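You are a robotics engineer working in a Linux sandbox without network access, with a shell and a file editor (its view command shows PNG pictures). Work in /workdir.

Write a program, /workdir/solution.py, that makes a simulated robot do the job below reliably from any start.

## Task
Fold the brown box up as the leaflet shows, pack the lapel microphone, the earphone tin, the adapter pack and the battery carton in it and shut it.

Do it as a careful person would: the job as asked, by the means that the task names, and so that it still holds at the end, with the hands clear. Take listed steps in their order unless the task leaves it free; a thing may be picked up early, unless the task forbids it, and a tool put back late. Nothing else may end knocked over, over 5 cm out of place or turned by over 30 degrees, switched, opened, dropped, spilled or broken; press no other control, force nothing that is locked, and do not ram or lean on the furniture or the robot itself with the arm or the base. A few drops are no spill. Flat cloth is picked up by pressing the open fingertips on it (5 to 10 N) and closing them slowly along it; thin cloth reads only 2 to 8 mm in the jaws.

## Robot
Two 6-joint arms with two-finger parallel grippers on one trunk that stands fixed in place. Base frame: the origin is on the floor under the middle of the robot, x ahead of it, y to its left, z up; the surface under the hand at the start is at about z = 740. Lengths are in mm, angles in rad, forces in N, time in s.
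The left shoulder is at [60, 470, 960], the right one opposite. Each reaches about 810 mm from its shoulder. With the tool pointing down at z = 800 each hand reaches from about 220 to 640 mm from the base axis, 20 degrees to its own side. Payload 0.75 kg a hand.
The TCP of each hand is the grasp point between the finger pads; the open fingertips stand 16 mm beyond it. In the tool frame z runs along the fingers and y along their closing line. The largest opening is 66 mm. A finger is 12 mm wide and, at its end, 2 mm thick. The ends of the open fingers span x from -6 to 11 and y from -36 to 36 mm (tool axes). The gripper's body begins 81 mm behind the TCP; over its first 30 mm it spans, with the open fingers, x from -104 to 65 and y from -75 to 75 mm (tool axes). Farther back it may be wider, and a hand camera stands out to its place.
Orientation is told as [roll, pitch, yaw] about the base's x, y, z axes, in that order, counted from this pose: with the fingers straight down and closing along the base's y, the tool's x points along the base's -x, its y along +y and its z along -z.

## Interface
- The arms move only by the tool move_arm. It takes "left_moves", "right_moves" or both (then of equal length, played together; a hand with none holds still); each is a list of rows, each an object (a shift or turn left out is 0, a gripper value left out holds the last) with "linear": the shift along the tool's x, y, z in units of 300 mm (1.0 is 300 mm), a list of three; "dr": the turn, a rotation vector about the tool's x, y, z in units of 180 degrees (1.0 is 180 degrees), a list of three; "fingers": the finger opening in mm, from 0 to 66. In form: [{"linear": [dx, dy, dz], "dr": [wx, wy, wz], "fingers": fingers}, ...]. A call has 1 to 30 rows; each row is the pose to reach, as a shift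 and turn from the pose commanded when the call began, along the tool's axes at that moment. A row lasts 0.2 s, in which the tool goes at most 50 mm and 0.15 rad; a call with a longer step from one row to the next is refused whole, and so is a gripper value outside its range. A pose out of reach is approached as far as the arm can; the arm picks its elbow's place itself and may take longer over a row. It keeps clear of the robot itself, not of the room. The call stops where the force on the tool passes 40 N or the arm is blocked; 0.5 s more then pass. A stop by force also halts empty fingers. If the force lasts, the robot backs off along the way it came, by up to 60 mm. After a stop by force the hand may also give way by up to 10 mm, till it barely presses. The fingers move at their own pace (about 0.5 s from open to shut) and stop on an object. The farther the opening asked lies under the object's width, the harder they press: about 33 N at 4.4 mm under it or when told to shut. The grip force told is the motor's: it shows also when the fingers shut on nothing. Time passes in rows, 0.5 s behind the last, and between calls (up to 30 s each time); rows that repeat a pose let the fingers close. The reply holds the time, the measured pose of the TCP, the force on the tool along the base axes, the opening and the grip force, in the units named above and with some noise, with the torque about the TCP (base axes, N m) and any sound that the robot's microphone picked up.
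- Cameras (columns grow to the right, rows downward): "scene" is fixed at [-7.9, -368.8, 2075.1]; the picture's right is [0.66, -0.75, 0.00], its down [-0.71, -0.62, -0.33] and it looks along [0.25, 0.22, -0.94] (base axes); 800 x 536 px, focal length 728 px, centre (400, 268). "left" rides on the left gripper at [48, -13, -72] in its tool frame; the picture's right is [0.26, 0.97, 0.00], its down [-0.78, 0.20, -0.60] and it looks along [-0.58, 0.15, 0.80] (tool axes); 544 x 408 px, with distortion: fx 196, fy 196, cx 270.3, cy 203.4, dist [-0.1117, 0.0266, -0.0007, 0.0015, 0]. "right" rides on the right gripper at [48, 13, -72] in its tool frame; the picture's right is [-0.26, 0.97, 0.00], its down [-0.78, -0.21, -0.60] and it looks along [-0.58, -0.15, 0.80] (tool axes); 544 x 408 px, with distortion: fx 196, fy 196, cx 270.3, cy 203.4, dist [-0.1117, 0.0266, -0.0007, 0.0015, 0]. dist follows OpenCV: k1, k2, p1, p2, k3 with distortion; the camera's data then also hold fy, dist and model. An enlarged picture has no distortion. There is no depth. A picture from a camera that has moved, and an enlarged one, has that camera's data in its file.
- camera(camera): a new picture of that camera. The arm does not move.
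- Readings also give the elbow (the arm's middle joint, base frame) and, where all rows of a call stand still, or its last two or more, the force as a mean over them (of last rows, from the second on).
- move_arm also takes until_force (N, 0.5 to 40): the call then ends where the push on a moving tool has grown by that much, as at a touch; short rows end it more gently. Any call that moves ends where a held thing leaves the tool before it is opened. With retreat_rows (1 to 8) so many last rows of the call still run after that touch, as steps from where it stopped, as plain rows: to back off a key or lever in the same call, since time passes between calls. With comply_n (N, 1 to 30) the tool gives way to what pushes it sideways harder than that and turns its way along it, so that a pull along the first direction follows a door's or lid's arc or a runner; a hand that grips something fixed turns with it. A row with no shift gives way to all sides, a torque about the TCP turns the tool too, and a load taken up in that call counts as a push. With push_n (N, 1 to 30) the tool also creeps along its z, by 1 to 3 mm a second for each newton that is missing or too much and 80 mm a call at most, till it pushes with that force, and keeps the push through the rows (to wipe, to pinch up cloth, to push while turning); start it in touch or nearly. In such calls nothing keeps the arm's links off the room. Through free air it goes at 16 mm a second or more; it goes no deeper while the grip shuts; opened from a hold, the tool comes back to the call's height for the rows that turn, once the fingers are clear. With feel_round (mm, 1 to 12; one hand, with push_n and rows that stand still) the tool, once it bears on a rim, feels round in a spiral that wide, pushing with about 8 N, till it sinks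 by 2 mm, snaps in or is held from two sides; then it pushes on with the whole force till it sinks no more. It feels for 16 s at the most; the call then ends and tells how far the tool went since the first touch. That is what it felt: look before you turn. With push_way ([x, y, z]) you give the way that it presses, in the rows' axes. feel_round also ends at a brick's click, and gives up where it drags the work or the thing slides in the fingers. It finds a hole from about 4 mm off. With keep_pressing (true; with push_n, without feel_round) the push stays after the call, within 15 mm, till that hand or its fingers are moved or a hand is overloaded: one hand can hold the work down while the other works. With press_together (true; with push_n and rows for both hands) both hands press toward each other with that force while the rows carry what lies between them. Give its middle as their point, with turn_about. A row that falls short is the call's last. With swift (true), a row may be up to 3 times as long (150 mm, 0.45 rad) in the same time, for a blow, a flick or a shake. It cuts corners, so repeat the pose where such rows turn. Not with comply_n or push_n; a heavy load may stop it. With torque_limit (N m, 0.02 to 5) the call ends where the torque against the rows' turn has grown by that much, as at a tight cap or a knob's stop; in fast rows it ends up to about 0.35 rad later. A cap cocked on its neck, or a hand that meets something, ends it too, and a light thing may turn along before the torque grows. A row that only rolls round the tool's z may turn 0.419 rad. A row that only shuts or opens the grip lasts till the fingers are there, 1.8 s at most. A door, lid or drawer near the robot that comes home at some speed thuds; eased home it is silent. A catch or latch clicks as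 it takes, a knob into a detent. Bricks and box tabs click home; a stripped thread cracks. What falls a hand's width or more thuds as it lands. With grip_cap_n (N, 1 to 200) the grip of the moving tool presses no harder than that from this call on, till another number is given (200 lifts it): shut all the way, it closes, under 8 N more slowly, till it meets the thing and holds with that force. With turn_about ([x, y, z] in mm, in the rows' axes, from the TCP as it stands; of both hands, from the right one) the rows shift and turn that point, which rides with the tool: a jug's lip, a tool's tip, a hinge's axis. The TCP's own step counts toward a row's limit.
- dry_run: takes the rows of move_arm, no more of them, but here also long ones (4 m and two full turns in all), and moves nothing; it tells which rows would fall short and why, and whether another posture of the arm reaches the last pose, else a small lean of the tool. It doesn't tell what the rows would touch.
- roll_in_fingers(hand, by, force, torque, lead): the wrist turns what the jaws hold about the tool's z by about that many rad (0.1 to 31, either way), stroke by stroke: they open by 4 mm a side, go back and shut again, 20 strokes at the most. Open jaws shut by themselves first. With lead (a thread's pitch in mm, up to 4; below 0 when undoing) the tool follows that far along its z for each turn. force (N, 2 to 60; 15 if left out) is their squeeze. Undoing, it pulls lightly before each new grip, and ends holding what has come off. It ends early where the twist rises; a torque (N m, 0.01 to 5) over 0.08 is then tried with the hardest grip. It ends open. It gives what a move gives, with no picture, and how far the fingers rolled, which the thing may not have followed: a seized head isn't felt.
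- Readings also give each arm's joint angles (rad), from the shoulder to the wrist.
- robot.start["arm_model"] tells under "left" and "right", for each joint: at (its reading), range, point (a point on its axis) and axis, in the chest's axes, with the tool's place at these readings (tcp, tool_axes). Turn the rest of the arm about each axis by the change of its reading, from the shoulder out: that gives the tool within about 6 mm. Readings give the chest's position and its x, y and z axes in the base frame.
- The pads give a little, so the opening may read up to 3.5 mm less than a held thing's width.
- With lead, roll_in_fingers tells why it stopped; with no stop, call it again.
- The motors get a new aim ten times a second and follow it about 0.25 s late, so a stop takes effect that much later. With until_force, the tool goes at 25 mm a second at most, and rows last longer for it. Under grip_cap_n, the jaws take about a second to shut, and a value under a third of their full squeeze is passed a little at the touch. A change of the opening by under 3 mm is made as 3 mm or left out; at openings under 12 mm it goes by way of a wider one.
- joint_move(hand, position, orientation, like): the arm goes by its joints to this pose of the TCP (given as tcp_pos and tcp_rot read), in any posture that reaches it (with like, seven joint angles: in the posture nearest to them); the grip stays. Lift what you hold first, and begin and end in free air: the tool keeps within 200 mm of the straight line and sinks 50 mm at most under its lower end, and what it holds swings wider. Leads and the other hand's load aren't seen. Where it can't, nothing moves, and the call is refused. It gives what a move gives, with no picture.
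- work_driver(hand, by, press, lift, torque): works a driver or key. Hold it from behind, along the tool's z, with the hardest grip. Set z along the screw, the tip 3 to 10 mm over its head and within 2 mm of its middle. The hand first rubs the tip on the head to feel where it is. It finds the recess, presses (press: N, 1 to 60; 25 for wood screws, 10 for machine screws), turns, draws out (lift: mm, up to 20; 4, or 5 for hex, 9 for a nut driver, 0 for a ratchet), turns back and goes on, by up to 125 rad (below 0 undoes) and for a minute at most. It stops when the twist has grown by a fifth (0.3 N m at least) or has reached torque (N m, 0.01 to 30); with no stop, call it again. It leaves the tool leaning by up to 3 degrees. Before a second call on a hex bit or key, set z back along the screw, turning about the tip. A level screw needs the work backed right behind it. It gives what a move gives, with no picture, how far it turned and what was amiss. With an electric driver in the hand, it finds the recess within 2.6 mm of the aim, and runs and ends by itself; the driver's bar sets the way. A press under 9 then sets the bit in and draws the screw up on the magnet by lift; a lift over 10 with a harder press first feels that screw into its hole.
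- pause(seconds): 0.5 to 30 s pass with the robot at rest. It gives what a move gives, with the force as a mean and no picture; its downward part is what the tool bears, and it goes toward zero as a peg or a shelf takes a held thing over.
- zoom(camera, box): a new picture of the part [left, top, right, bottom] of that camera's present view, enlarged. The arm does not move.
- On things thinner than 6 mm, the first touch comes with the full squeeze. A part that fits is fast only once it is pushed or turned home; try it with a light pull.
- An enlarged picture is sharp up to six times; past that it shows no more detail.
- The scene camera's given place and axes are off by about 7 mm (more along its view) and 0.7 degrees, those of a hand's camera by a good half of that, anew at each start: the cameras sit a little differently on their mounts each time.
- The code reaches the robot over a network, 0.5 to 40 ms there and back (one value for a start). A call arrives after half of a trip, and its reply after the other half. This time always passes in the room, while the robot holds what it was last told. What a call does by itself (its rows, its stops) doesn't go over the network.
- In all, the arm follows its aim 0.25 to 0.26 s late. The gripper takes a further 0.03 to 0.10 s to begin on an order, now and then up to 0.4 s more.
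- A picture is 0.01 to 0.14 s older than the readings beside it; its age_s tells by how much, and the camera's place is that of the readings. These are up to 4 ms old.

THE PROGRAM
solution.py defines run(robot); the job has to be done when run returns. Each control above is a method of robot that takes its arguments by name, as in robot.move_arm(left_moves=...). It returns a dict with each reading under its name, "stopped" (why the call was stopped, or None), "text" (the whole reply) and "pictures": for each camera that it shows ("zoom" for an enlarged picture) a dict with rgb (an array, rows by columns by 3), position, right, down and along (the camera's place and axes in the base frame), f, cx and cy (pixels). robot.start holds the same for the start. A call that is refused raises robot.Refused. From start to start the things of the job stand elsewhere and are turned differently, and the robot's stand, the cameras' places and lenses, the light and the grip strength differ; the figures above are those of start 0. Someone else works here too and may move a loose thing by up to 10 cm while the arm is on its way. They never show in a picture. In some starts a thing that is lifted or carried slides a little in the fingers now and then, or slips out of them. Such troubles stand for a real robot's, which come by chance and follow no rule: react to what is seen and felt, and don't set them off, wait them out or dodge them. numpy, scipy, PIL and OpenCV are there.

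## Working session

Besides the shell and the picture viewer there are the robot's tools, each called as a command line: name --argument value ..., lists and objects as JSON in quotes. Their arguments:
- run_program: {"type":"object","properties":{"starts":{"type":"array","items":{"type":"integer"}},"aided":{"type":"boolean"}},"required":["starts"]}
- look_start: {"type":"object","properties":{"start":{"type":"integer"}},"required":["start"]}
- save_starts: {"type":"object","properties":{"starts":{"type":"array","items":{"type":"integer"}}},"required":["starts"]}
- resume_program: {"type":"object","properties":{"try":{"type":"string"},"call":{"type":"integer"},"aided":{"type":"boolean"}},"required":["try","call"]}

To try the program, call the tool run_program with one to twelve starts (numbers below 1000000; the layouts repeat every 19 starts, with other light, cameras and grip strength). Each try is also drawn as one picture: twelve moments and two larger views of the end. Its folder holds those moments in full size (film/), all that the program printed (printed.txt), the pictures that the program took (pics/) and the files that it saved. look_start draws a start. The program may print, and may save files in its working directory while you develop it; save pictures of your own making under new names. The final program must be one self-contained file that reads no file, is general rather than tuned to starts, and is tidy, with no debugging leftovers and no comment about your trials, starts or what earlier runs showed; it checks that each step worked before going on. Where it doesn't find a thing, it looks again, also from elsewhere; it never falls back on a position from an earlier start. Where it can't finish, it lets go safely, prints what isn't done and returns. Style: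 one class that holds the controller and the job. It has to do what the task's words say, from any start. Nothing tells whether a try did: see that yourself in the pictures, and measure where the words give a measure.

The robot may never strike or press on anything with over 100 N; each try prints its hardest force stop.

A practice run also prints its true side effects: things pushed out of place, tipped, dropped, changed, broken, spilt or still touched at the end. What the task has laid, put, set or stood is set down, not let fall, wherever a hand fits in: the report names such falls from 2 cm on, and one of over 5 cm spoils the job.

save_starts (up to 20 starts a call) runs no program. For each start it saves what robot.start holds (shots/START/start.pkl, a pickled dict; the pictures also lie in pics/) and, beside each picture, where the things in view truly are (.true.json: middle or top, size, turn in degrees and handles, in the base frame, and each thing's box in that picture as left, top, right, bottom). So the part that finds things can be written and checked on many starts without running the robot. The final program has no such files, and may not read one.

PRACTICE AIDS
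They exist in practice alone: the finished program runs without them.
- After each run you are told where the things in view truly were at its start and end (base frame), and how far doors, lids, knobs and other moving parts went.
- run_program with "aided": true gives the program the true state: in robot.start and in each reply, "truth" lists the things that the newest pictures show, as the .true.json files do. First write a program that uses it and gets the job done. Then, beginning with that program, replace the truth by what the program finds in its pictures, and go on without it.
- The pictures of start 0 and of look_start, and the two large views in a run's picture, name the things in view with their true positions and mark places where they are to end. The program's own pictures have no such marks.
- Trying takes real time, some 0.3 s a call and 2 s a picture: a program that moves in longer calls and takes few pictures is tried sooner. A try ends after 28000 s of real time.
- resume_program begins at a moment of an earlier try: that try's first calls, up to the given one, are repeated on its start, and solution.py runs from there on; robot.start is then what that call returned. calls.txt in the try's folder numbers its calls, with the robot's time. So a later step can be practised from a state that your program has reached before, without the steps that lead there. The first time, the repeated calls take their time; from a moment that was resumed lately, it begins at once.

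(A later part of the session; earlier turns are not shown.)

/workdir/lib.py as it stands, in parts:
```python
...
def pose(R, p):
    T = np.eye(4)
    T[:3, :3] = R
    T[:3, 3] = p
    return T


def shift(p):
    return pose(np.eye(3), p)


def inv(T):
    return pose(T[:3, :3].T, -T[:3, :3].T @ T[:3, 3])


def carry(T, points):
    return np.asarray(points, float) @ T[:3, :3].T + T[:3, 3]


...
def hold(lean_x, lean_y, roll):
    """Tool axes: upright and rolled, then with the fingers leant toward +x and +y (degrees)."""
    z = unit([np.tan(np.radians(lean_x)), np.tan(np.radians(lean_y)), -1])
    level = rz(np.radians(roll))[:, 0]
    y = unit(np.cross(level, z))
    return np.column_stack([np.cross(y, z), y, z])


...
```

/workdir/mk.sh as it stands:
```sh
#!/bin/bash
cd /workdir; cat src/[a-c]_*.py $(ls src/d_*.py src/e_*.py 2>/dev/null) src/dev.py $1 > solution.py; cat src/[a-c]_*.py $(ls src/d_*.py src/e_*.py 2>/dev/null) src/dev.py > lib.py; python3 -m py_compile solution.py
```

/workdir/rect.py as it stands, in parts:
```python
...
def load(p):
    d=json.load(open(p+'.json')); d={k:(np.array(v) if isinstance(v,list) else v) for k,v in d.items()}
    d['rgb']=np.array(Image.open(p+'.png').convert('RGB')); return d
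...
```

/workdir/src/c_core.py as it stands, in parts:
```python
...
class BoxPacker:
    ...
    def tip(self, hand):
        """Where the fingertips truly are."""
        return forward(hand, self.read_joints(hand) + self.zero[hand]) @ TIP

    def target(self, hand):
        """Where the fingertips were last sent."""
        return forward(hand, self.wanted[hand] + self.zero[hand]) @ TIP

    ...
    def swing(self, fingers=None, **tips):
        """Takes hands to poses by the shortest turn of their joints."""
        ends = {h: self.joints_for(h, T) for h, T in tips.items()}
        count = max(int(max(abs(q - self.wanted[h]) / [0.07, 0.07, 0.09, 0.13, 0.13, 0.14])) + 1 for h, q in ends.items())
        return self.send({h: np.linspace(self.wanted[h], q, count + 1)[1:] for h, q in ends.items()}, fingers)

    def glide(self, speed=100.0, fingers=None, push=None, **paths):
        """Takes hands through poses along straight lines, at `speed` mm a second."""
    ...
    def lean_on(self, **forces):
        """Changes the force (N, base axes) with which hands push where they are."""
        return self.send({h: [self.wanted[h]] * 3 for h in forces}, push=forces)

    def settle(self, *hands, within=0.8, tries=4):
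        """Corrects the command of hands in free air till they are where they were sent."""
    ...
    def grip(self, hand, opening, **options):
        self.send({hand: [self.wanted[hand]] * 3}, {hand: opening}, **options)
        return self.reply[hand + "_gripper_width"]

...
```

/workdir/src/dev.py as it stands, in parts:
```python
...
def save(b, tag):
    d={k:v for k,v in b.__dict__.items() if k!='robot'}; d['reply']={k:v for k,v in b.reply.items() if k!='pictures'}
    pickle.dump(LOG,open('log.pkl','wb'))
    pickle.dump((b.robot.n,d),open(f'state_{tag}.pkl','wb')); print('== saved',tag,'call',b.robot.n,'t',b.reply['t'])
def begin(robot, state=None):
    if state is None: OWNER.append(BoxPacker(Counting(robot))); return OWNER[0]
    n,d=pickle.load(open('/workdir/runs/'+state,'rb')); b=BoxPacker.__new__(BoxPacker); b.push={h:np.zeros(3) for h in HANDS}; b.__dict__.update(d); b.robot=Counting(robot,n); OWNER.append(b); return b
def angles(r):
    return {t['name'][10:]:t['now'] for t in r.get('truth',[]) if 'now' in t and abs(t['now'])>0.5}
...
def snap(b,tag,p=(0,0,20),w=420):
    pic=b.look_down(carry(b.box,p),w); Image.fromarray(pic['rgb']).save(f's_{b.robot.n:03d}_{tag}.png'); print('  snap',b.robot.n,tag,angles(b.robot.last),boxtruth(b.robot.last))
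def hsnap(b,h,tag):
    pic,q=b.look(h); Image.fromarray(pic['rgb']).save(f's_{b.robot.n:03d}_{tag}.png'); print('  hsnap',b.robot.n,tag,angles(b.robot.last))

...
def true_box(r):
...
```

```bash
cd /workdir; cat src/c_core.py src/dev.py; cat e4.py
```

```text
# ---------------------------------------------------------------- the controller and the job

JOINT_FRICTION = np.radians([0.0, 0.6, 0.3, 0.1, 0.12, 0.05])
JOINT_STIFFNESS = np.array([75.0, 170.0, 200.0, 30.0, 100.0, 15.0]) * 1000      # N mm a rad
JOINT_ERROR = np.radians([1.2, 0.4, 0.5, 2.0, 1.5, 1.2])
MOUNT_ERROR = np.array([3.0, 3.0, 6.0, 2.5, 2.5, 2.5])
PARKED = {hand: pose(aim(0, 0, 0), [300, -520 * MIRROR[hand], 1000]) for hand in HANDS}


class GiveUp(Exception):
    """A step that can't be done."""


class BoxPacker:
    def __init__(self, robot):
        self.robot = robot
        self.reply = robot.start
        self.scene = {k: v for k, v in robot.start["pictures"]["scene"].items() if k != "rgb"}
        self.scene_camera = camera_pose(self.scene)
        self.command = {h: self.read_pose(h) for h in HANDS}
        self.wanted = {h: self.read_joints(h) for h in HANDS}
        self.droop = {h: np.zeros(6) for h in HANDS}
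        self.way = {h: np.zeros(6) for h in HANDS}
        self.push = {h: np.zeros(3) for h in HANDS}
        self.zero = {h: np.zeros(6) for h in HANDS}
        self.mount = {h: inv(self.read_pose(h)) @ camera_pose(robot.start["pictures"][h]) for h in HANDS}
        self.told_mount = dict(self.mount)
        self.box = None

    # -------- readings

    def read_pose(self, hand):
        roll, pitch, yaw = self.reply[hand + "_tcp_rot"]
        return pose(rz(yaw) @ ry(pitch) @ rx(roll) @ DOWN, self.reply[hand + "_tcp_pos"])

    def read_joints(self, hand):
        told = np.delete(self.reply[hand + "_joint angles"], 2)
        finer = inverse(hand, self.read_pose(hand))
        return finer if finer is not None and abs(finer - told).max() < 0.01 else told

    def tip(self, hand):
        """Where the fingertips truly are."""
        return forward(hand, self.read_joints(hand) + self.zero[hand]) @ TIP

    def target(self, hand):
        """Where the fingertips were last sent."""
        return forward(hand, self.wanted[hand] + self.zero[hand]) @ TIP

    def joints_for(self, hand, tip):
        q = inverse(hand, tip @ inv(TIP))
        if q is None or (q - self.zero[hand] < JOINT_LOW).any() or (q - self.zero[hand] > JOINT_HIGH).any():
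            raise GiveUp(f"the {hand} hand can't reach {tip[:3, 3].round()}")
        return q - self.zero[hand]

    # -------- moving

    def send(self, joints, fingers=None, push=None, **options):
        """Plays lists of joint angles. Each joint is led by its friction, its droop and what it
        takes for the fingertips to push with the force given (which goes over to it evenly)."""
        count = max(len(qs) for qs in joints.values())
        poses = {}
        for hand, qs in joints.items():
            poses[hand] = [self.command[hand]]
            forces = np.linspace(self.push[hand], (push or {}).get(hand, self.push[hand]), count + 1)[1:]
            for q, force in zip(list(qs) + [qs[-1]] * (count - len(qs)), forces):
                self.way[hand] = np.clip(self.way[hand] + (q - self.wanted[hand]) / np.radians(0.1), -1, 1)
                self.wanted[hand], self.push[hand] = q, force
                lead = self.droop[hand] + self.way[hand] * JOINT_FRICTION + force @ jacobian(hand, q) / JOINT_STIFFNESS
                poses[hand].append(forward(hand, q + lead))
        rows = {hand: [] for hand in joints}
        for i in range(count):
            parts = int(max(max(np.divide(apart(p[i], p[i + 1]), (49, 0.145))) for p in poses.values())) + 1
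            for hand, p in poses.items():
                rows[hand] += [blend(p[i], p[i + 1], (k + 1) / parts) for k in range(parts)]
        total = len(next(iter(rows.values())))
        for first in range(0, total, 20):
            call = {}
            for hand in rows:
                steps = [inv(self.command[hand]) @ T for T in rows[hand][first:first + 20]]
                call[hand + "_moves"] = [{"linear": (D[:3, 3] / 300).tolist(), "dr": (rotvec(D[:3, :3]) / np.pi).tolist()}
                                         for D in steps]
                if fingers and hand in fingers:
                    for row in call[hand + "_moves"]:
                        row["fingers"] = float(fingers[hand])
                self.command[hand] = rows[hand][first:first + 20][-1]
            self.reply = self.robot.move_arm(**call, **options)
            if self.reply["stopped"] or "out of reach" in self.reply["text"]:
                print("STOP", self.reply["stopped"], [l for l in self.reply["text"].split("\n") if "reach" in l])
                for hand in rows:
                    self.command[hand], self.wanted[hand] = self.read_pose(hand), self.read_joints(hand)
                    self.push[hand], self.way[hand] = np.zeros(3), np.zeros(6)
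                return False
        return True

    def swing(self, fingers=None, **tips):
        """Takes hands to poses by the shortest turn of their joints."""
        ends = {h: self.joints_for(h, T) for h, T in tips.items()}
        count = max(int(max(abs(q - self.wanted[h]) / [0.07, 0.07, 0.09, 0.13, 0.13, 0.14])) + 1 for h, q in ends.items())
        return self.send({h: np.linspace(self.wanted[h], q, count + 1)[1:] for h, q in ends.items()}, fingers)

    def glide(self, speed=100.0, fingers=None, push=None, **paths):
        """Takes hands through poses along straight lines, at `speed` mm a second."""
        paths = {h: [self.target(h)] + (list(p) if isinstance(p, list) else [p]) for h, p in paths.items()}
        joints = {h: [] for h in paths}
        for i in range(len(next(iter(paths.values()))) - 1):
            gaps = [apart(p[i], p[i + 1]) for p in paths.values()]
            count = int(max(max(mm, 120 * rad) for mm, rad in gaps) / (0.2 * speed)) + 1
            for h, p in paths.items():
                joints[h] += [self.joints_for(h, blend(p[i], p[i + 1], (k + 1) / count)) for k in range(count)]
        return self.send(joints, fingers, push)

    def lean_on(self, **forces):
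        """Changes the force (N, base axes) with which hands push where they are."""
        return self.send({h: [self.wanted[h]] * 3 for h in forces}, push=forces)

    def settle(self, *hands, within=0.8, tries=4):
        """Corrects the command of hands in free air till they are where they were sent."""
        for _ in range(tries):
            off = [h for h in hands if apart(self.tip(h), self.target(h))[0] > within]
            if not off:
                return
            for h in off:
                miss = self.wanted[h] - self.read_joints(h)
                same = (miss * self.way[h] > 0) | (abs(miss) < np.radians(0.04))
                self.droop[h] += np.where(same | (JOINT_FRICTION < 0.003), miss, 0.5 * miss)
                self.way[h] = np.where(same, self.way[h], np.sign(miss))
            self.send({h: [self.wanted[h]] for h in off})

    def grip(self, hand, opening, **options):
        self.send({hand: [self.wanted[hand]] * 3}, {hand: opening}, **options)
        return self.reply[hand + "_gripper_width"]

    # -------- looking

    def look(self, hand):
        """A hand camera's picture, and the joint angles it was taken at."""
        picture = self.robot.camera(camera=hand)["pictures"][hand]
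        return picture, inverse(hand, camera_pose(picture) @ inv(self.told_mount[hand]))

    def look_down(self, centre, width):
        """The scene camera's view of `width` mm round a place."""
        x, y = project(self.scene, self.scene_camera, np.asarray(centre, float))
        half = min(width * self.scene["f"] / np.linalg.norm(centre - self.scene_camera[:3, 3]) / 2, 400)
        x, y = np.clip(x, half, 800 - half), np.clip(y, 0.67 * half, 536 - 0.67 * half)
        box = [float(v) for v in (x - half, y - 0.67 * half, x + half, y + 0.67 * half)]
        return self.robot.zoom(camera="scene", box=box)["pictures"]["zoom"]

    def find_blank(self):
        self.swing(fingers={h: 66 for h in HANDS}, **PARKED)
        picture = self.robot.camera(camera="scene")["pictures"]["scene"]
        self.box, match = search_blank(picture, self.scene_camera)
        print("blank", self.box[:3, 3], np.degrees(yaw_of(self.box)), match)

    def calibrate(self):
        """Looks at the flat blank with all cameras and works out where it lies, where the cameras
        truly sit and by how much each joint's reading is off."""
        close = self.look_down(carry(self.box, [0, 80, 0]), 900)
        scene_fit = fit_rim(close, inv(self.box) @ self.scene_camera)
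        views, bounds = [], {}
        spots = {"left": [(-90, 60, 110, 20, -40, -40), (-60, 170, 80, 5, -40, 35), (-40, 60, 120, 20, -80, -120),
                          (-80, 0, 70, 30, -30, -80), (-70, 230, 130, 15, -100, -60), (-110, 110, 130, 25, 0, 10)],
                 "right": [(-90, -70, 110, 20, 40, 40), (-70, -110, 80, 10, 40, -30), (-30, -90, 120, 20, 80, 120),
                           (-80, 0, 70, 35, 30, 80), (-60, -170, 130, 15, 90, 60), (-120, -60, 130, 25, 10, -10)]}
        for hand in HANDS:
            pictures = []
            for x, y, z, lean, heading, roll in spots[hand]:
                self.swing(**{hand: self.within_reach(hand, pose(aim(lean, heading, roll), carry(self.box, [x, y, z])))})
                picture, q = self.look(hand)
                pictures.append(picture)
                fit = fit_rim(picture, inv(self.box) @ forward(hand, q) @ self.told_mount[hand])
                print(hand, None if fit is None else (fit[2], np.sqrt(fit[1].diagonal()).max().round(1)), end="; ")
                if fit is not None:
                    views.append((hand, q, fit[0], np.linalg.cholesky(np.linalg.inv(fit[1] + 0.3 * np.eye(6))).T))
            bounds[hand] = (pictures[0], fingertip_bounds(pictures, self.told_mount[hand]))
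            self.swing(**{hand: PARKED[hand]})

        def unpack(x):
            box = pose(rz(x[2] / 200) @ self.box[:3, :3], self.box[:3, 3] + [x[0], x[1], 0])
            zero = {h: x[3 + 12 * i:9 + 12 * i] * JOINT_ERROR for i, h in enumerate(HANDS)}
            mount = {h: self.told_mount[h] @ nudged(np.eye(4), x[9 + 12 * i:15 + 12 * i] * MOUNT_ERROR)
                     for i, h in enumerate(HANDS)}
            return box, zero, mount

        def misses(x):
            box, zero, mount = unpack(x)
            out = [x[:3] / 20, x[3:]]
            for hand, q, seen, weight in views:
                T = inv(box) @ forward(hand, q + zero[hand]) @ mount[hand]
                out.append(weight @ np.r_[T[:3, 3] - seen[:3, 3], 200 * rotvec(T[:3, :3] @ seen[:3, :3].T)])
            for hand, (picture, found) in bounds.items():
                for end, (ways, reach) in zip(FINGER_ENDS, found):
                    out.append((project(picture, mount[hand], end) @ ways.T).max(0) - reach)
            return np.concatenate(out)

        fit = least_squares(misses, np.zeros(27), loss="soft_l1", f_scale=2.0)
        self.box, self.zero, self.mount = unpack(fit.x)
        print("\ncal rms", fit.fun[27:-20].std().round(2), "fingers", fit.fun[-20:].round(1), "box", self.box[:3, 3], np.degrees(yaw_of(self.box)).round(2))
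        print({h: np.degrees(z).round(1) for h, z in self.zero.items()}, (fit.x[9:15] * MOUNT_ERROR).round(1), (fit.x[21:27] * MOUNT_ERROR).round(1))
        if scene_fit is not None:
            self.scene_camera = self.box @ scene_fit[0]

    def within_reach(self, hand, tip):
        """The pose, leant away from the shoulder if it would else need a nearly straight arm."""
        out = tip[:3, 3] - SHOULDER[hand]
        more = rotmat(np.radians(1) * unit([out[1], -out[0], 0]))
        for _ in range(45):
            if np.linalg.norm(carry(tip, [0, 0, -WRIST_TO_TCP - TIP[2, 3]]) - SHOULDER[hand]) < 580:
                break
            tip = pose(more @ tip[:3, :3], tip[:3, 3])
        return tip


import pickle, os
from PIL import Image
np.set_printoptions(precision=2, suppress=True, linewidth=220)
LOG=[]; OWNER=[]
class Counting:
    def __init__(s, robot, n=0): s._r=robot; s.n=n; s.start=robot.start; s.Refused=robot.Refused
    def __getattr__(s, name):
        f=getattr(s._r,name)
        def call(**kw):
            s.n+=1; r=f(**kw); s.last=r
            if name=='move_arm' and OWNER: LOG.append((s.n,{h:OWNER[0].command[h].copy() for h in HANDS},{k:v for k,v in r.items() if k not in('text','pictures')}))
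            return r
        return call
def save(b, tag):
    d={k:v for k,v in b.__dict__.items() if k!='robot'}; d['reply']={k:v for k,v in b.reply.items() if k!='pictures'}
    pickle.dump(LOG,open('log.pkl','wb'))
    pickle.dump((b.robot.n,d),open(f'state_{tag}.pkl','wb')); print('== saved',tag,'call',b.robot.n,'t',b.reply['t'])
def begin(robot, state=None):
    if state is None: OWNER.append(BoxPacker(Counting(robot))); return OWNER[0]
    n,d=pickle.load(open('/workdir/runs/'+state,'rb')); b=BoxPacker.__new__(BoxPacker); b.push={h:np.zeros(3) for h in HANDS}; b.__dict__.update(d); b.robot=Counting(robot,n); OWNER.append(b); return b
def angles(r):
    return {t['name'][10:]:t['now'] for t in r.get('truth',[]) if 'now' in t and abs(t['now'])>0.5}
def boxtruth(r):
    return [(t['centre'],t['yaw'],t['tilt']) for t in r.get('truth',[]) if t['name']=='brown box']
def show(b,h,tag=''):
    T=inv(b.box)@b.tip(h); W=inv(b.box)@b.target(h)
    print(tag,h[0],'tip',T[:3,3].round(1),'err',(T[:3,3]-W[:3,3]).round(1),'F',b.reply[h+'_wrist_force'],angles(b.robot.last),boxtruth(b.robot.last))
def snap(b,tag,p=(0,0,20),w=420):
    pic=b.look_down(carry(b.box,p),w); Image.fromarray(pic['rgb']).save(f's_{b.robot.n:03d}_{tag}.png'); print('  snap',b.robot.n,tag,angles(b.robot.last),boxtruth(b.robot.last))
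def hsnap(b,h,tag):
    pic,q=b.look(h); Image.fromarray(pic['rgb']).save(f's_{b.robot.n:03d}_{tag}.png'); print('  hsnap',b.robot.n,tag,angles(b.robot.last))

PIV={'left side':(-96.5,0),'left back ear':(-121.9,88.3),'back wall':(0,91.6),'left front ear':(-121.9,-88.3),'front wall':(0,-91.6),'left lid wing':(-92,227.3),'right lid wing':(92,227.3),'wall top':(0,-140.5),'lid':(0,140.5),'inner wall':(0,-147.4),'right side':(96.5,0),'right front ear':(121.9,-88.3),'right back ear':(121.9,88.3),'lid flap':(0,314)}
def true_box(r):
    T={t['name']:t for t in r['truth']}; A=[(0,0)]; Q=[T['brown box']['centre'][:2]]
    for k,v in PIV.items():
        t=T.get('brown box '+k)
        if t and abs(t['pivot'][2]-741.5)<1.6 and abs(np.hypot(*np.subtract(t['pivot'][:2],Q[0]))-np.hypot(*v))<2: A.append(v); Q.append(t['pivot'][:2])
    A=np.array(A,float); Q=np.array(Q,float); a=A-A.mean(0); q=Q-Q.mean(0)
    th=np.arctan2((a[:,0]*q[:,1]-a[:,1]*q[:,0]).sum(),(a*q).sum()) if len(A)>2 else np.radians(T['brown box']['yaw'])
    return pose(rz(th),np.r_[Q.mean(0)-rz(th)[:2,:2]@A.mean(0),TABLE])
def run(robot):
    b=begin(robot,'005_start14/state_cal.pkl')
    live=robot is not None
    if live: snap(b,'0'); C=b.box@inv(true_box(b.robot.last))
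    y=0; h='left'
    at=lambda p,R,off=0: b.box@pose(R,p)@shift([0,off,0])
    def sh(t):
        B=C@true_box(b.reply) if live else b.box; w=b.reply['left_gripper_width']
        T=inv(B)@b.tip(h); print(t,'out',carry(T,[0,-w/2,0]).round(1),'in',carry(T,[0,w/2,0]).round(1),w,b.reply.get('left_grip_force'),b.reply['left_wrist_force'],b.reply.get('left_moment'),angles(b.reply),(inv(b.box)@B)[:2,3].round(0))
    L=hold(2.2,0,-90)
    b.swing(fingers={h:66},left=at([-84,y,60],L,-33))
    b.glide(left=at([-84,y,12],L,-33)); b.glide(speed=15,left=at([-84,y,6],L,-33)); b.settle(h); sh('over')
    b.glide(speed=15,left=at([-84,y,2.8],L,-33)); sh('on')
    b.lean_on(left=[0,0,-8]); sh('8')
    b.lean_on(left=[0,0,-16]); sh('16')
    b.grip(h,0,grip_cap_n=7); sh('shut'); save(b,'pinch')
    for a in (4,8,14,20,28,36):
        w=np.hypot(12.5+49*np.cos(np.radians(a*1.25)),49*np.sin(np.radians(a*1.25)))
        b.glide(speed=30,left=at([-84,y,2.8],hold(2.2-a,0,-90),-w/2)); sh(a)
    snap(b,'a',(-100,0,10),300); hsnap(b,h,'a')
    b.grip(h,66); sh('open'); b.lean_on(left=[0,0,0]); b.glide(left=shift([0,0,30])@b.target(h)); sh('up')
    save(b,'b')
```

```bash
cd /workdir; cat mock.py; cat e3.py; cat sheet.py
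```

```text
"""offline kinematic stand-in: checks reach, wrist margin and clearances of a script"""
from lib import *
import lib
from scipy.spatial import ConvexHull
import itertools
def boxv(x,y,z): return np.array(list(itertools.product(x,y,z)),float)
def hand_parts(w,hand):
    P={}
    for s in (1,-1):
        v=np.vstack([boxv((-3,8.4),(0,2),(16,)),boxv((-19,24),(5.5,25.5),(-37,)),boxv((-24,29),(7,28),(-53,)),boxv((-17,22),(7,28),(-75,))])
        P['f%+d'%s]=(v+[0,w/2,0])*[1,s,1]
    P['rail']=boxv((-22,22),(-76,76),(-99,-74)); P['body']=boxv((-28,28),(-30,30),(-200,-99))
    P['d405']=np.vstack([boxv((-104,),(-25,25),(-128,-103)),boxv((-62,),(-25,25),(-146,-118)),boxv((-25,),(-12,12),(-125,-88))])
    c=13*MIRROR[hand]; P['cam']=np.vstack([boxv((38,65),(c-12,c+12),(-93,-68)),boxv((20,),(c-4,c+4),(-95,-88))])
    return P
def dense(v,step=7):
    H=ConvexHull(v); out=[v]
    for s in H.simplices:
        a,b,c=v[s]; n=int(max(np.linalg.norm(b-a),np.linalg.norm(c-a),np.linalg.norm(c-b))/step)+1
        out.append([a+(b-a)*i/n+(c-a)*j/n for i in range(n+1) for j in range(n+1-i)])
    p=np.vstack(out); return p[np.unique((p/(step*0.6)).round(),axis=0,return_index=True)[1]]
_c={}
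def cached(w,hand):
    k=(round(w),hand)
    if k not in _c: _c[k]={n:(v,np.unique(ConvexHull(v).equations.round(5),axis=0),np.vstack([v,dense(v)])) for n,v in hand_parts(k[0],hand).items()}
    return _c[k]
def hand_gap(Tl,wl,Tr,wr):
    best=(1e9,); D=inv(Tl)@Tr
    for n,(v,E,_) in cached(wl,'left').items():
        for m,(_,_,p) in cached(wr,'right').items():
            best=min(best,((carry(D,p)@E[:,:3].T+E[:,3]).max(1).min(),n,m))
    return best
PANELS={ # parent, pivot, axis, polygon (flat box coords)
 'floor':(None,None,None,[(-96.5,-91.5),(96.5,-91.5),(96.5,91.5),(-96.5,91.5)]),
 'front':('floor',(0,-91.6),(-1,0),[(-98,-91.6),(98,-91.6),(98,-140.5),(-98,-140.5)]),
 'top':('front',(0,-140.5),(-1,0),[(-94,-140.5),(94,-140.5),(94,-147.4),(-94,-147.4)]),
 'inner':('top',(0,-147.4),(-1,0),[(-94,-147.4),(94,-147.4),(91,-193.5),(-91,-193.5)]),
 'back':('floor',(0,91.6),(1,0),[(-97,91.6),(97,91.6),(97,140.5),(-97,140.5)]),
 'lid':('back',(0,140.5),(1,0),[(-93,140.5),(93,140.5),(93,314),(-93,314)]),
 'flap':('lid',(0,314),(1,0),[(-88,314),(88,314),(76,355.5),(-76,355.5)])}
for s,n in ((-1,'n'),(1,'f')):
    m=lambda P:[(s*x,y) for x,y in P]
    PANELS[n+'side']=('floor',(s*96.5,0),(0,-s),m([(96.5,-88.6),(145.6,-88.6),(145.6,88.6),(96.5,88.6)]))
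    PANELS[n+'fear']=(n+'side',(0,-88.3),(-1,0),m([(100,-88.3),(144,-88.3),(144,-127),(134,-147),(100,-147)]))
    PANELS[n+'bear']=(n+'side',(0,88.3),(1,0),m([(100,88.3),(144,88.3),(144,126),(134,145),(100,145)]))
    PANELS[n+'wing']=('lid',(s*92,0),(0,-s),m([(92,308),(133.3,292),(133.3,192),(122.5,171.6),(109,155),(92,147.6)]))
def frames(A):
    F={}
    for n,(par,pv,ax,_) in PANELS.items():
        if par is None: F[n]=np.eye(4); continue
        p=np.r_[pv,1.4]; R=rotmat(np.radians(A.get(n,0))*np.r_[ax,0]); F[n]=F[par]@pose(R,p-R@p)
    return F
def panel_solids(A):
    F=frames(A); return {n:carry(F[n],[(x,y,z) for x,y in PANELS[n][3] for z in (0,2.8)]) for n in PANELS}
def panel_gaps(A,T,w,hand,lim=6):
    """T: TCP pose in the box frame"""
    out={}
    for n,v in panel_solids(A).items():
        p=carry(inv(T),dense(v,4))
        for m,(_,E,_) in cached(w,hand).items():
            d=(p@E[:,:3].T+E[:,3]).max(1).min()
            if d<lim: out[n+'/'+m]=round(float(d),1)
    return out
def render(A,hands,view=(200,35),size=(420,330),scale=0.85,centre=(0,20,60),title=''):
    az,el=np.radians(view); d=-np.array([np.cos(el)*np.cos(az),np.cos(el)*np.sin(az),np.sin(el)]); r=unit(np.cross(d,[0,0,1])); dn=np.cross(d,r)
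    W,H=size; im=np.full((H,W,3),235,np.uint8); zb=np.full((H,W),1e9)
    S=[(v,(200,150,90)) for v in panel_solids(A).values()]
    for h,(T,w) in hands.items(): S+=[(carry(T,v),(90,110,190) if h=='left' else (190,80,80)) for v in hand_parts(w,h).values()]
    for v,col in S:
        Hh=ConvexHull(v); q=(v-centre)@np.c_[r,dn,d]; q[:,:2]=q[:,:2]*scale+[W/2,H/2]
        for s,e in zip(Hh.simplices,Hh.equations):
            if e[:3]@d>-1e-3: continue
            m=np.zeros((H,W),np.uint8); cv2.fillConvexPoly(m,np.round(q[s,:2]*16).astype(np.int32),1,shift=4); ii,jj=np.nonzero(m)
            co=np.linalg.lstsq(np.c_[q[s,:2],np.ones(3)],q[s,2],rcond=None)[0]; z=np.clip(co[0]*jj+co[1]*ii+co[2],q[s,2].min(),q[s,2].max()); k=z<zb[ii,jj]
            zb[ii[k],jj[k]]=z[k]; im[ii[k],jj[k]]=np.array(col)*(0.55+0.45*abs(e[:3]@unit([0.3,0.5,0.8])))
    cv2.putText(im,title,(4,14),0,0.45,(0,0,0)); return im
class Mock:
    Refused=Exception
    def __init__(s,b):
        s.b=b; s.cmd={h:b.command[h].copy() for h in HANDS}; s.w={h:b.reply[h+'_gripper_width'] for h in HANDS}; s.start=b.reply; s.trace=[]; s.k=0
    def move_arm(s,left_moves=None,right_moves=None,**kw):
        M={h:m for h,m in (('left',left_moves),('right',right_moves)) if m}; c0=dict(s.cmd); s.k+=1
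        for i in range(len(next(iter(M.values())))):
            for h,m in M.items():
                s.cmd[h]=c0[h]@pose(rotmat(np.array(m[i]['dr'])*np.pi),np.array(m[i]['linear'])*300); s.w[h]=m[i].get('fingers',s.w[h])
            s.trace.append((s.k,dict(s.cmd),dict(s.w)))
        r={'stopped':None,'text':'','t':0}
        for h in HANDS:
            q=inverse(h,s.cmd[h]); r[h+'_joint angles']=np.insert(q,2,0); r[h+'_gripper_width']=s.w[h]; r[h+'_wrist_force']=[0,0,0]; r[h+'_tcp_pos']=s.cmd[h][:3,3]; r[h+'_tcp_rot']=Rotation.from_matrix(s.cmd[h][:3,:3]@DOWN).as_euler('xyz')
        return r
    def report(s):
        W={}
        def low(k,v,info):
            if k not in W or v<W[k][0]: W[k]=(round(float(v),1),info)
        for k,cmd,w in s.trace:
            T={}
            for h in HANDS:
                q=inverse(h,cmd[h]); T[h]=forward(h,q+s.b.zero[h]); low(h+' q5',np.degrees(q[4]),k); low(h+' lim',np.degrees(min((q-JOINT_LOW).min(),(JOINT_HIGH-q).min())),k); low(h+' elbow',np.degrees(q[2])-11.3,k)
                for n,(v,_,_) in cached(w[h],h).items():
                    p=carry(T[h],v)
                    if n[0]!='f': low(h+' table',p[:,2].min()-TABLE,(k,n))
                    low(h+' stand',np.maximum(p[:,0]-180,p[:,2]-835).min(),(k,n))
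            if apart(T['left'],T['right'])[0]<350: g=hand_gap(T['left'],w['left'],T['right'],w['right']); low('hands',g[0],(k,)+g[1:])
        print('MOCK',W)
if __name__=='__main__':
    import sys
    ns={}; src=open(sys.argv[1]).read(); ns.update(vars(lib)); keep={}
    def mbegin(robot,state=None):
        n,d=pickle.load(open('/workdir/runs/'+state,'rb')); b=BoxPacker.__new__(BoxPacker); b.push={h:np.zeros(3) for h in HANDS}; b.__dict__.update(d)
        for h in HANDS: b.droop[h]=np.zeros(6); b.command[h]=forward(h,b.wanted[h])
        lib.JOINT_FRICTION[:]=0; lib.JOINT_STIFFNESS[:]=1e12; keep['m']=Mock(b); b.robot=Counting(keep['m'],n); print('RESUME',state.split('/')[0],n); return b
    nop=lambda *a,**k:None
    ns.update(begin=mbegin,snap=nop,hsnap=nop,save=nop,show=nop); exec(src,ns)
    try: ns['run'](None)
    finally: keep['m'].report()
def run(robot):
    b=begin(robot); b.find_blank(); b.calibrate(); save(b,'cal')
import sys
from PIL import Image, ImageDraw
# sheet.py out cols width files...
out,cols,w=sys.argv[1],int(sys.argv[2]),int(sys.argv[3]); fs=sys.argv[4:]
ims=[Image.open(f).convert('RGB') for f in fs]; ims=[i.resize((w,int(i.height*w/i.width)),Image.LANCZOS) for i in ims]
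h=max(i.height for i in ims); W=Image.new('RGB',(cols*w,h*((len(ims)+cols-1)//cols)))
for j,(i,f) in enumerate(zip(ims,fs)):
    ImageDraw.Draw(i).text((3,3),f.split('/')[-1][:-4],fill=(255,255,0)); W.paste(i,((j%cols)*w,(j//cols)*h))
W.save(out)
```

View /workdir/start0/pics/000_scene.png

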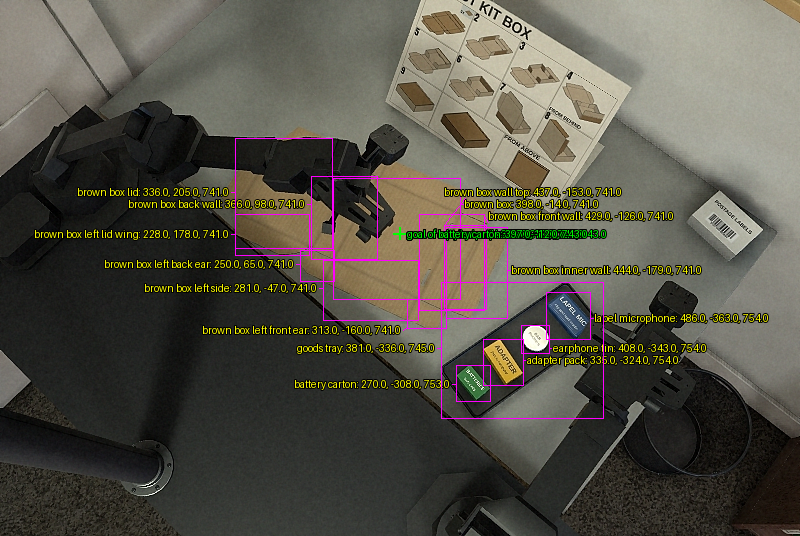

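```bash
cd /workdir; ls pics tmp runs/011_start14 runs/011_start14/* | head -120; cat runs/011_start14/printed.txt; python3 -c "
import json
d=json.load(open('shots/14/pics/000_scene.true.json'))
for t in (d if isinstance(d,list) else d.get('things',d)): print(t)
"
```

```text
runs/011_start14/calls.txt
runs/011_start14/film.png
runs/011_start14/log.pkl
runs/011_start14/printed.txt
runs/011_start14/s_032_0.png
runs/011_start14/s_050_a.png
runs/011_start14/s_051_a.png
runs/011_start14/solution.py
runs/011_start14/state_b.pkl
runs/011_start14/state_pinch.pkl

pics:

runs/011_start14:
calls.txt
film
film.png
log.pkl
pics
printed.txt
s_032_0.png
s_050_a.png
s_051_a.png
solution.py
state_b.pkl
state_pinch.pkl

runs/011_start14/film:
00_58s.png
01_58s.png
02_63s.png
03_63s.png
04_69s.png
05_69s.png
06_78s.png
07_78s.png
08_83s.png
09_83s.png
10_88s.png
11_88s.png

runs/011_start14/pics:
042_zoom.json
042_zoom.png
064_zoom.json
064_zoom.png
065_left.json
065_left.png

tmp:
a.png
b.png
sheet0.png
sheet12.png
sheet18.png
sheet6.png
  snap 32 0 {} [([427.0, 28.0, 741.0], -6.0, 0)]
over out [-150.2    1.1    1.9] in [-84.2   1.3   4.2] 66.1 0.1 [3.5, -7.1, -5.5] [0.25, 0.08, -0.05] {} [-0.  0.]
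on out [-149.8   -0.8    1.6] in [-83.8  -0.6   4.1] 66.1 0.0 [-2.3, 3.5, 2.6] [0.24, 0.13, -0.03] {} [-0.  0.]
8 out [-149.2   -0.5    0.9] in [-83.7  -0.4   3.4] 65.5 0.0 [-5.8, 9.6, 17.9] [-0.05, -0.75, 0.02] {} [-0.  0.]
16 out [-149.5   -0.6    0.7] in [-83.7  -0.4   3.3] 65.8 0.1 [-3.4, 4.2, 26.4] [0.27, -0.98, -0.02] {} [-0.  0.]
shut out [-145.3   -0.8    0.7] in [-83.8  -0.7   3.2] 61.5 7.0 [-2.9, 5.0, 26.0] [-0.1, -0.85, 0.03] {} [-0.  0.]
== saved pinch call 43 t 77.6
4 out [-145.2   -0.4    4.6] in [-83.7  -0.1   3.2] 61.5 7.4 [-4.3, 6.2, 25.4] [-0.06, -1.05, -0.01] {'left side': 4.9} [-0.  0.]
8 out [-144.8   -0.3    8.5] in [-83.8  -0.2   3.1] 61.2 6.1 [-3.9, 6.1, 25.3] [-0.03, -1.16, 0.06] {'left side': 9.6} [-0.  0.]
14 out [-143.6   -0.1   15. ] in [-83.9  -0.    3.2] 60.9 5.3 [-5.9, 7.4, 24.7] [-0.11, -1.17, 0.04] {'left side': 16.2} [0. 0.]
20 out [-129.8    0.7   17.2] in [-83.7   0.3   3.4] 48.1 0.0 [-2.1, 4.2, 19.8] [-0.14, -0.7, -0.13] {} [-1.  1.]
28 out [-109.5    0.6   15.4] in [-83.7   0.6   3.5] 28.4 0.1 [-2.1, 2.7, 19.2] [-0.11, -0.54, -0.03] {'left side': 0.6} [-6.  3.]
36 out [-85.6   1.2   3.4] in [-85.6   1.2   3.4] 0.0 12.3 [0.6, -0.5, 10.8] [-0.13, -0.19, 0.02] {'left side': 0.6} [-17.   8.]
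  snap 50 a {'left side': 0.6} [([411.0, 37.0, 741.0], -8.0, 0)]
  hsnap 51 a {'left side': 0.6}
STOP stopped in row 1 (left hand): the force on the tool passed its limit at 40 N (the readings are from after the stop); the commanded pose is now the measured one []
open out [-114.9    0.3   24.2] in [-86.8   1.1   4.8] 34.2 0.1 [-5.9, 4.6, 2.6] [0.06, 0.1, -0.05] {'left side': 0.8} [-11.   4.]
up out [-108.6    3.3   41.3] in [-91.8   4.   29.4] 20.6 0.1 [12.7, -14.1, -5.2] [-0.1, -0.27, 0.05] {'left side': 0.8} [-11.   4.]
== saved b call 54 t 87.5
{'name': 'brown box', 'centre': [427.0, 28.0, 741.0], 'size': [193.0, 183.0, 3.0], 'yaw': -6.0, 'tilt': 0, 'foot_top_z': [740.0, 743.0], 'box': [323, 188, 427, 306]}
{'name': 'lapel microphone', 'centre': [560.0, -266.0, 754.0], 'size': [82.0, 46.0, 21.0], 'yaw': -80.0, 'tilt': 0, 'foot_top_z': [744.0, 765.0], 'box': [508, 177, 554, 204]}
{'name': 'brown box inside', 'top': [427.0, 30.0, 743.0], 'size': [166.0, 146.0], 'yaw': -6.0}
{'name': 'earphone tin', 'centre': [480.0, -276.0, 754.0], 'size': [49.0, 49.0, 20.0], 'yaw': -83.0, 'tilt': 0, 'foot_top_z': [744.0, 764.0], 'box': [519, 219, 547, 246]}
{'name': 'adapter pack', 'centre': [405.0, -284.0, 754.0], 'size': [74.0, 36.0, 20.0], 'yaw': -86.0, 'tilt': 0, 'foot_top_z': [744.0, 764.0], 'box': [514, 261, 557, 283]}
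{'name': 'battery carton', 'centre': [339.0, -292.0, 753.0], 'size': [56.0, 32.0, 18.0], 'yaw': -79.0, 'tilt': 0, 'foot_top_z': [744.0, 762.0], 'box': [520, 297, 555, 318]}
{'name': 'goods tray', 'centre': [453.0, -279.0, 745.0], 'size': [115.0, 300.0, 10.0], 'yaw': -83.0, 'tilt': 0, 'foot_top_z': [740.0, 750.0], 'box': [498, 170, 569, 328]}
{'name': 'brown box left side', 'centre': [307.0, 42.0, 741.0], 'moves': 'turns', 'axis': [0.11, 0.99, 0.0], 'pivot': [331.0, 39.0, 741.0], 'now': 0.0, 'shut_open': [90.0, 0.0], 'box': [321, 294, 405, 332]}
{'name': 'brown box left front ear', 'centre': [294.0, -75.0, 741.0], 'handles': [[301.0, -99.0, 741.0]], 'moves': 'turns', 'axis': [-0.99, 0.11, 0.0], 'pivot': [296.0, -46.0, 741.0], 'now': -0.0, 'shut_open': [90.0, 0.0], 'box': [400, 307, 436, 335]}
{'name': 'brown box front wall', 'centre': [414.0, -87.0, 741.0], 'moves': 'turns', 'axis': [-0.99, 0.11, 0.0], 'pivot': [417.0, -63.0, 741.0], 'now': -0.0, 'shut_open': [90.0, 0.0], 'box': [407, 207, 453, 312]}
{'name': 'brown box inner wall', 'centre': [408.0, -142.0, 741.0], 'handles': [[406.0, -158.0, 741.0]], 'moves': 'turns', 'axis': [-0.99, 0.11, 0.0], 'pivot': [411.0, -118.0, 741.0], 'now': 0.0, 'shut_open': [90.0, 0.0], 'box': [436, 215, 479, 314]}
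{'name': 'brown box wall top', 'centre': [411.0, -115.0, 741.0], 'moves': 'turns', 'axis': [-0.99, 0.11, 0.0], 'pivot': [411.0, -112.0, 741.0], 'now': -0.0, 'shut_open': [90.0, 0.0], 'box': [433, 214, 456, 311]}
{'name': 'brown box left back ear', 'centre': [320.0, 157.0, 741.0], 'handles': [[332.0, 177.0, 741.0]], 'moves': 'turns', 'axis': [0.99, -0.11, 0.0], 'pivot': [316.0, 130.0, 741.0], 'now': 0.0, 'shut_open': [90.0, 0.0]}
{'name': 'brown box back wall', 'centre': [440.0, 144.0, 741.0], 'moves': 'turns', 'axis': [0.99, -0.11, 0.0], 'pivot': [438.0, 119.0, 741.0], 'now': -0.0, 'shut_open': [90.0, 0.0], 'box': [289, 183, 333, 267]}
{'name': 'brown box right side', 'centre': [548.0, 14.0, 741.0], 'moves': 'turns', 'axis': [-0.11, -0.99, 0.0], 'pivot': [523.0, 17.0, 741.0], 'now': 0.0, 'shut_open': [90.0, 0.0], 'box': [335, 164, 430, 207]}
{'name': 'brown box right front ear', 'centre': [534.0, -102.0, 741.0], 'handles': [[527.0, -124.0, 741.0]], 'moves': 'turns', 'axis': [-0.99, 0.11, 0.0], 'pivot': [538.0, -73.0, 741.0], 'now': -0.0, 'shut_open': [90.0, 0.0], 'box': [426, 183, 460, 212]}
```

```bash
cd /workdir; ls runs/002_start3 runs/002_start3/pics runs/003_start3 runs/003_start3/pics | head -80; ls tmp
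```

```text
runs/002_start3:
calls.txt
film
film.png
pics
printed.txt
solution.py

runs/002_start3/pics:
000_left.json
000_left.png
000_right.json
000_right.png
000_scene.json
000_scene.png
001_zoom.json
001_zoom.png
002_zoom.json
002_zoom.png
003_zoom.json
003_zoom.png
004_zoom.json
004_zoom.png
005_zoom.json
005_zoom.png
007_scene.json
007_scene.png
008_zoom.json
008_zoom.png
009_zoom.json
009_zoom.png
010_zoom.json
010_zoom.png

runs/003_start3:
calls.txt
film
film.png
hand0.pkl
hand1.pkl
hand2.pkl
hand3.pkl
pics
printed.txt
solution.py

runs/003_start3/pics:
000_left.json
000_left.png
000_right.json
000_right.png
000_scene.json
000_scene.png
002_zoom.json
002_zoom.png
003_left.json
003_left.png
006_zoom.json
006_zoom.png
007_left.json
007_left.png
009_zoom.json
009_zoom.png
010_left.json
010_left.png
012_zoom.json
012_zoom.png
013_left.json
013_left.png
a.png
b.png
sheet0.png
sheet12.png
sheet18.png
sheet6.png
```

View /workdir/runs/011_start14/film/11_88s.png

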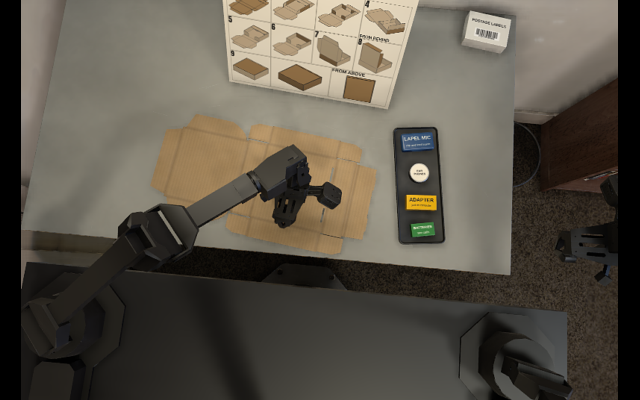

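```bash
cd /workdir; python3 sheet.py tmp/a.png 3 530 runs/002_start3/pics/00[1-5]_zoom.png runs/002_start3/pics/008_zoom.png
```

```text
(no output)
```

View /workdir/tmp/a.png

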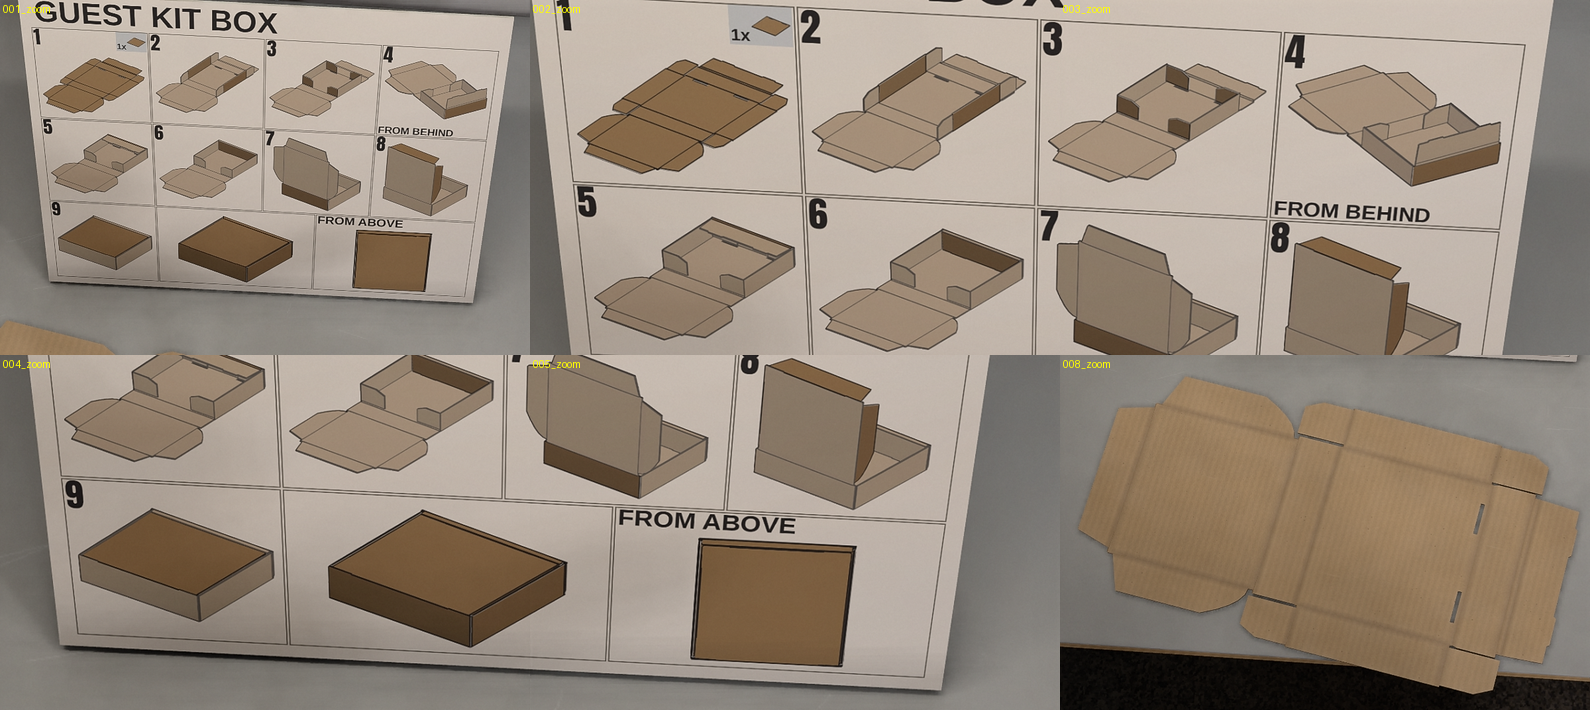

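```bash
cd /workdir; cat > e5.py <<'EOF'
def run(robot):
    b=begin(robot,'005_start14/state_cal.pkl')
    live=robot is not None
    if live: snap(b,'0'); C=b.box@inv(true_box(b.robot.last))
    y=50; h='left'
    at=lambda p,R,off=0: b.box@pose(R,p)@shift([0,off,0])
    def sh(t):
        B=C@true_box(b.reply) if live else b.box; w=b.reply['left_gripper_width']
        T=inv(B)@b.tip(h); print(t,'out',carry(T,[0,-w/2,0]).round(1),'in',carry(T,[0,w/2,0]).round(1),w,b.reply.get('left_grip_force'),b.reply['left_wrist_force'],b.reply.get('left_moment'),angles(b.reply),(inv(b.box)@B)[:2,3].round(0))
    L=hold(2.2,0,-90)
    b.swing(fingers={h:66},left=at([-84,y,60],L,-33))
    b.glide(left=at([-84,y,12],L,-33)); b.glide(speed=15,left=at([-84,y,6],L,-33)); b.settle(h); sh('over')
    b.glide(speed=15,left=at([-84,y,2.8],L,-33)); sh('on')
    b.lean_on(left=[0,0,-16]); sh('16')
    b.grip(h,0,grip_cap_n=14); sh('shut'); save(b,'pinch')
    for a in (10,18,24,30,36):
        w=np.hypot(12.5+49*np.cos(np.radians(a*1.25)),49*np.sin(np.radians(a*1.25)))
        b.glide(speed=50,left=at([-84,y,2.8],hold(2.2-a,0,-90),-w/2)); sh(a)
    snap(b,'a',(-100,0,10),300); hsnap(b,h,'a')
    b.lean_on(left=[0,0,0]); b.grip(h,66); sh('open');  b.glide(left=shift([0,0,40])@b.target(h)); sh('up')
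    save(b,'b')
EOF
python3 mock.py e5.py | tail -3; ./mk.sh e5.py
```

```text
open out [-135.7   50.    37.4] in [-80.9  50.    0.7] 66.0 None [0, 0, 0] None {} [0. 0.]
up out [-135.7   50.    77.4] in [-80.9  50.   40.7] 66.0 None [0, 0, 0] None {} [0. 0.]
MOCK {'left q5': (45.7, 4), 'left lim': (13.6, 13), 'left elbow': (49.2, 11), 'left stand': (51.7, (6, 'rail')), 'left table': (51.6, (13, 'rail')), 'right q5': (81.1, 1), 'right lim': (44.4, 14), 'right elbow': (108.1, 14), 'right stand': (164.4, (1, 'f-1')), 'right table': (344.7, (1, 'cam'))}
```

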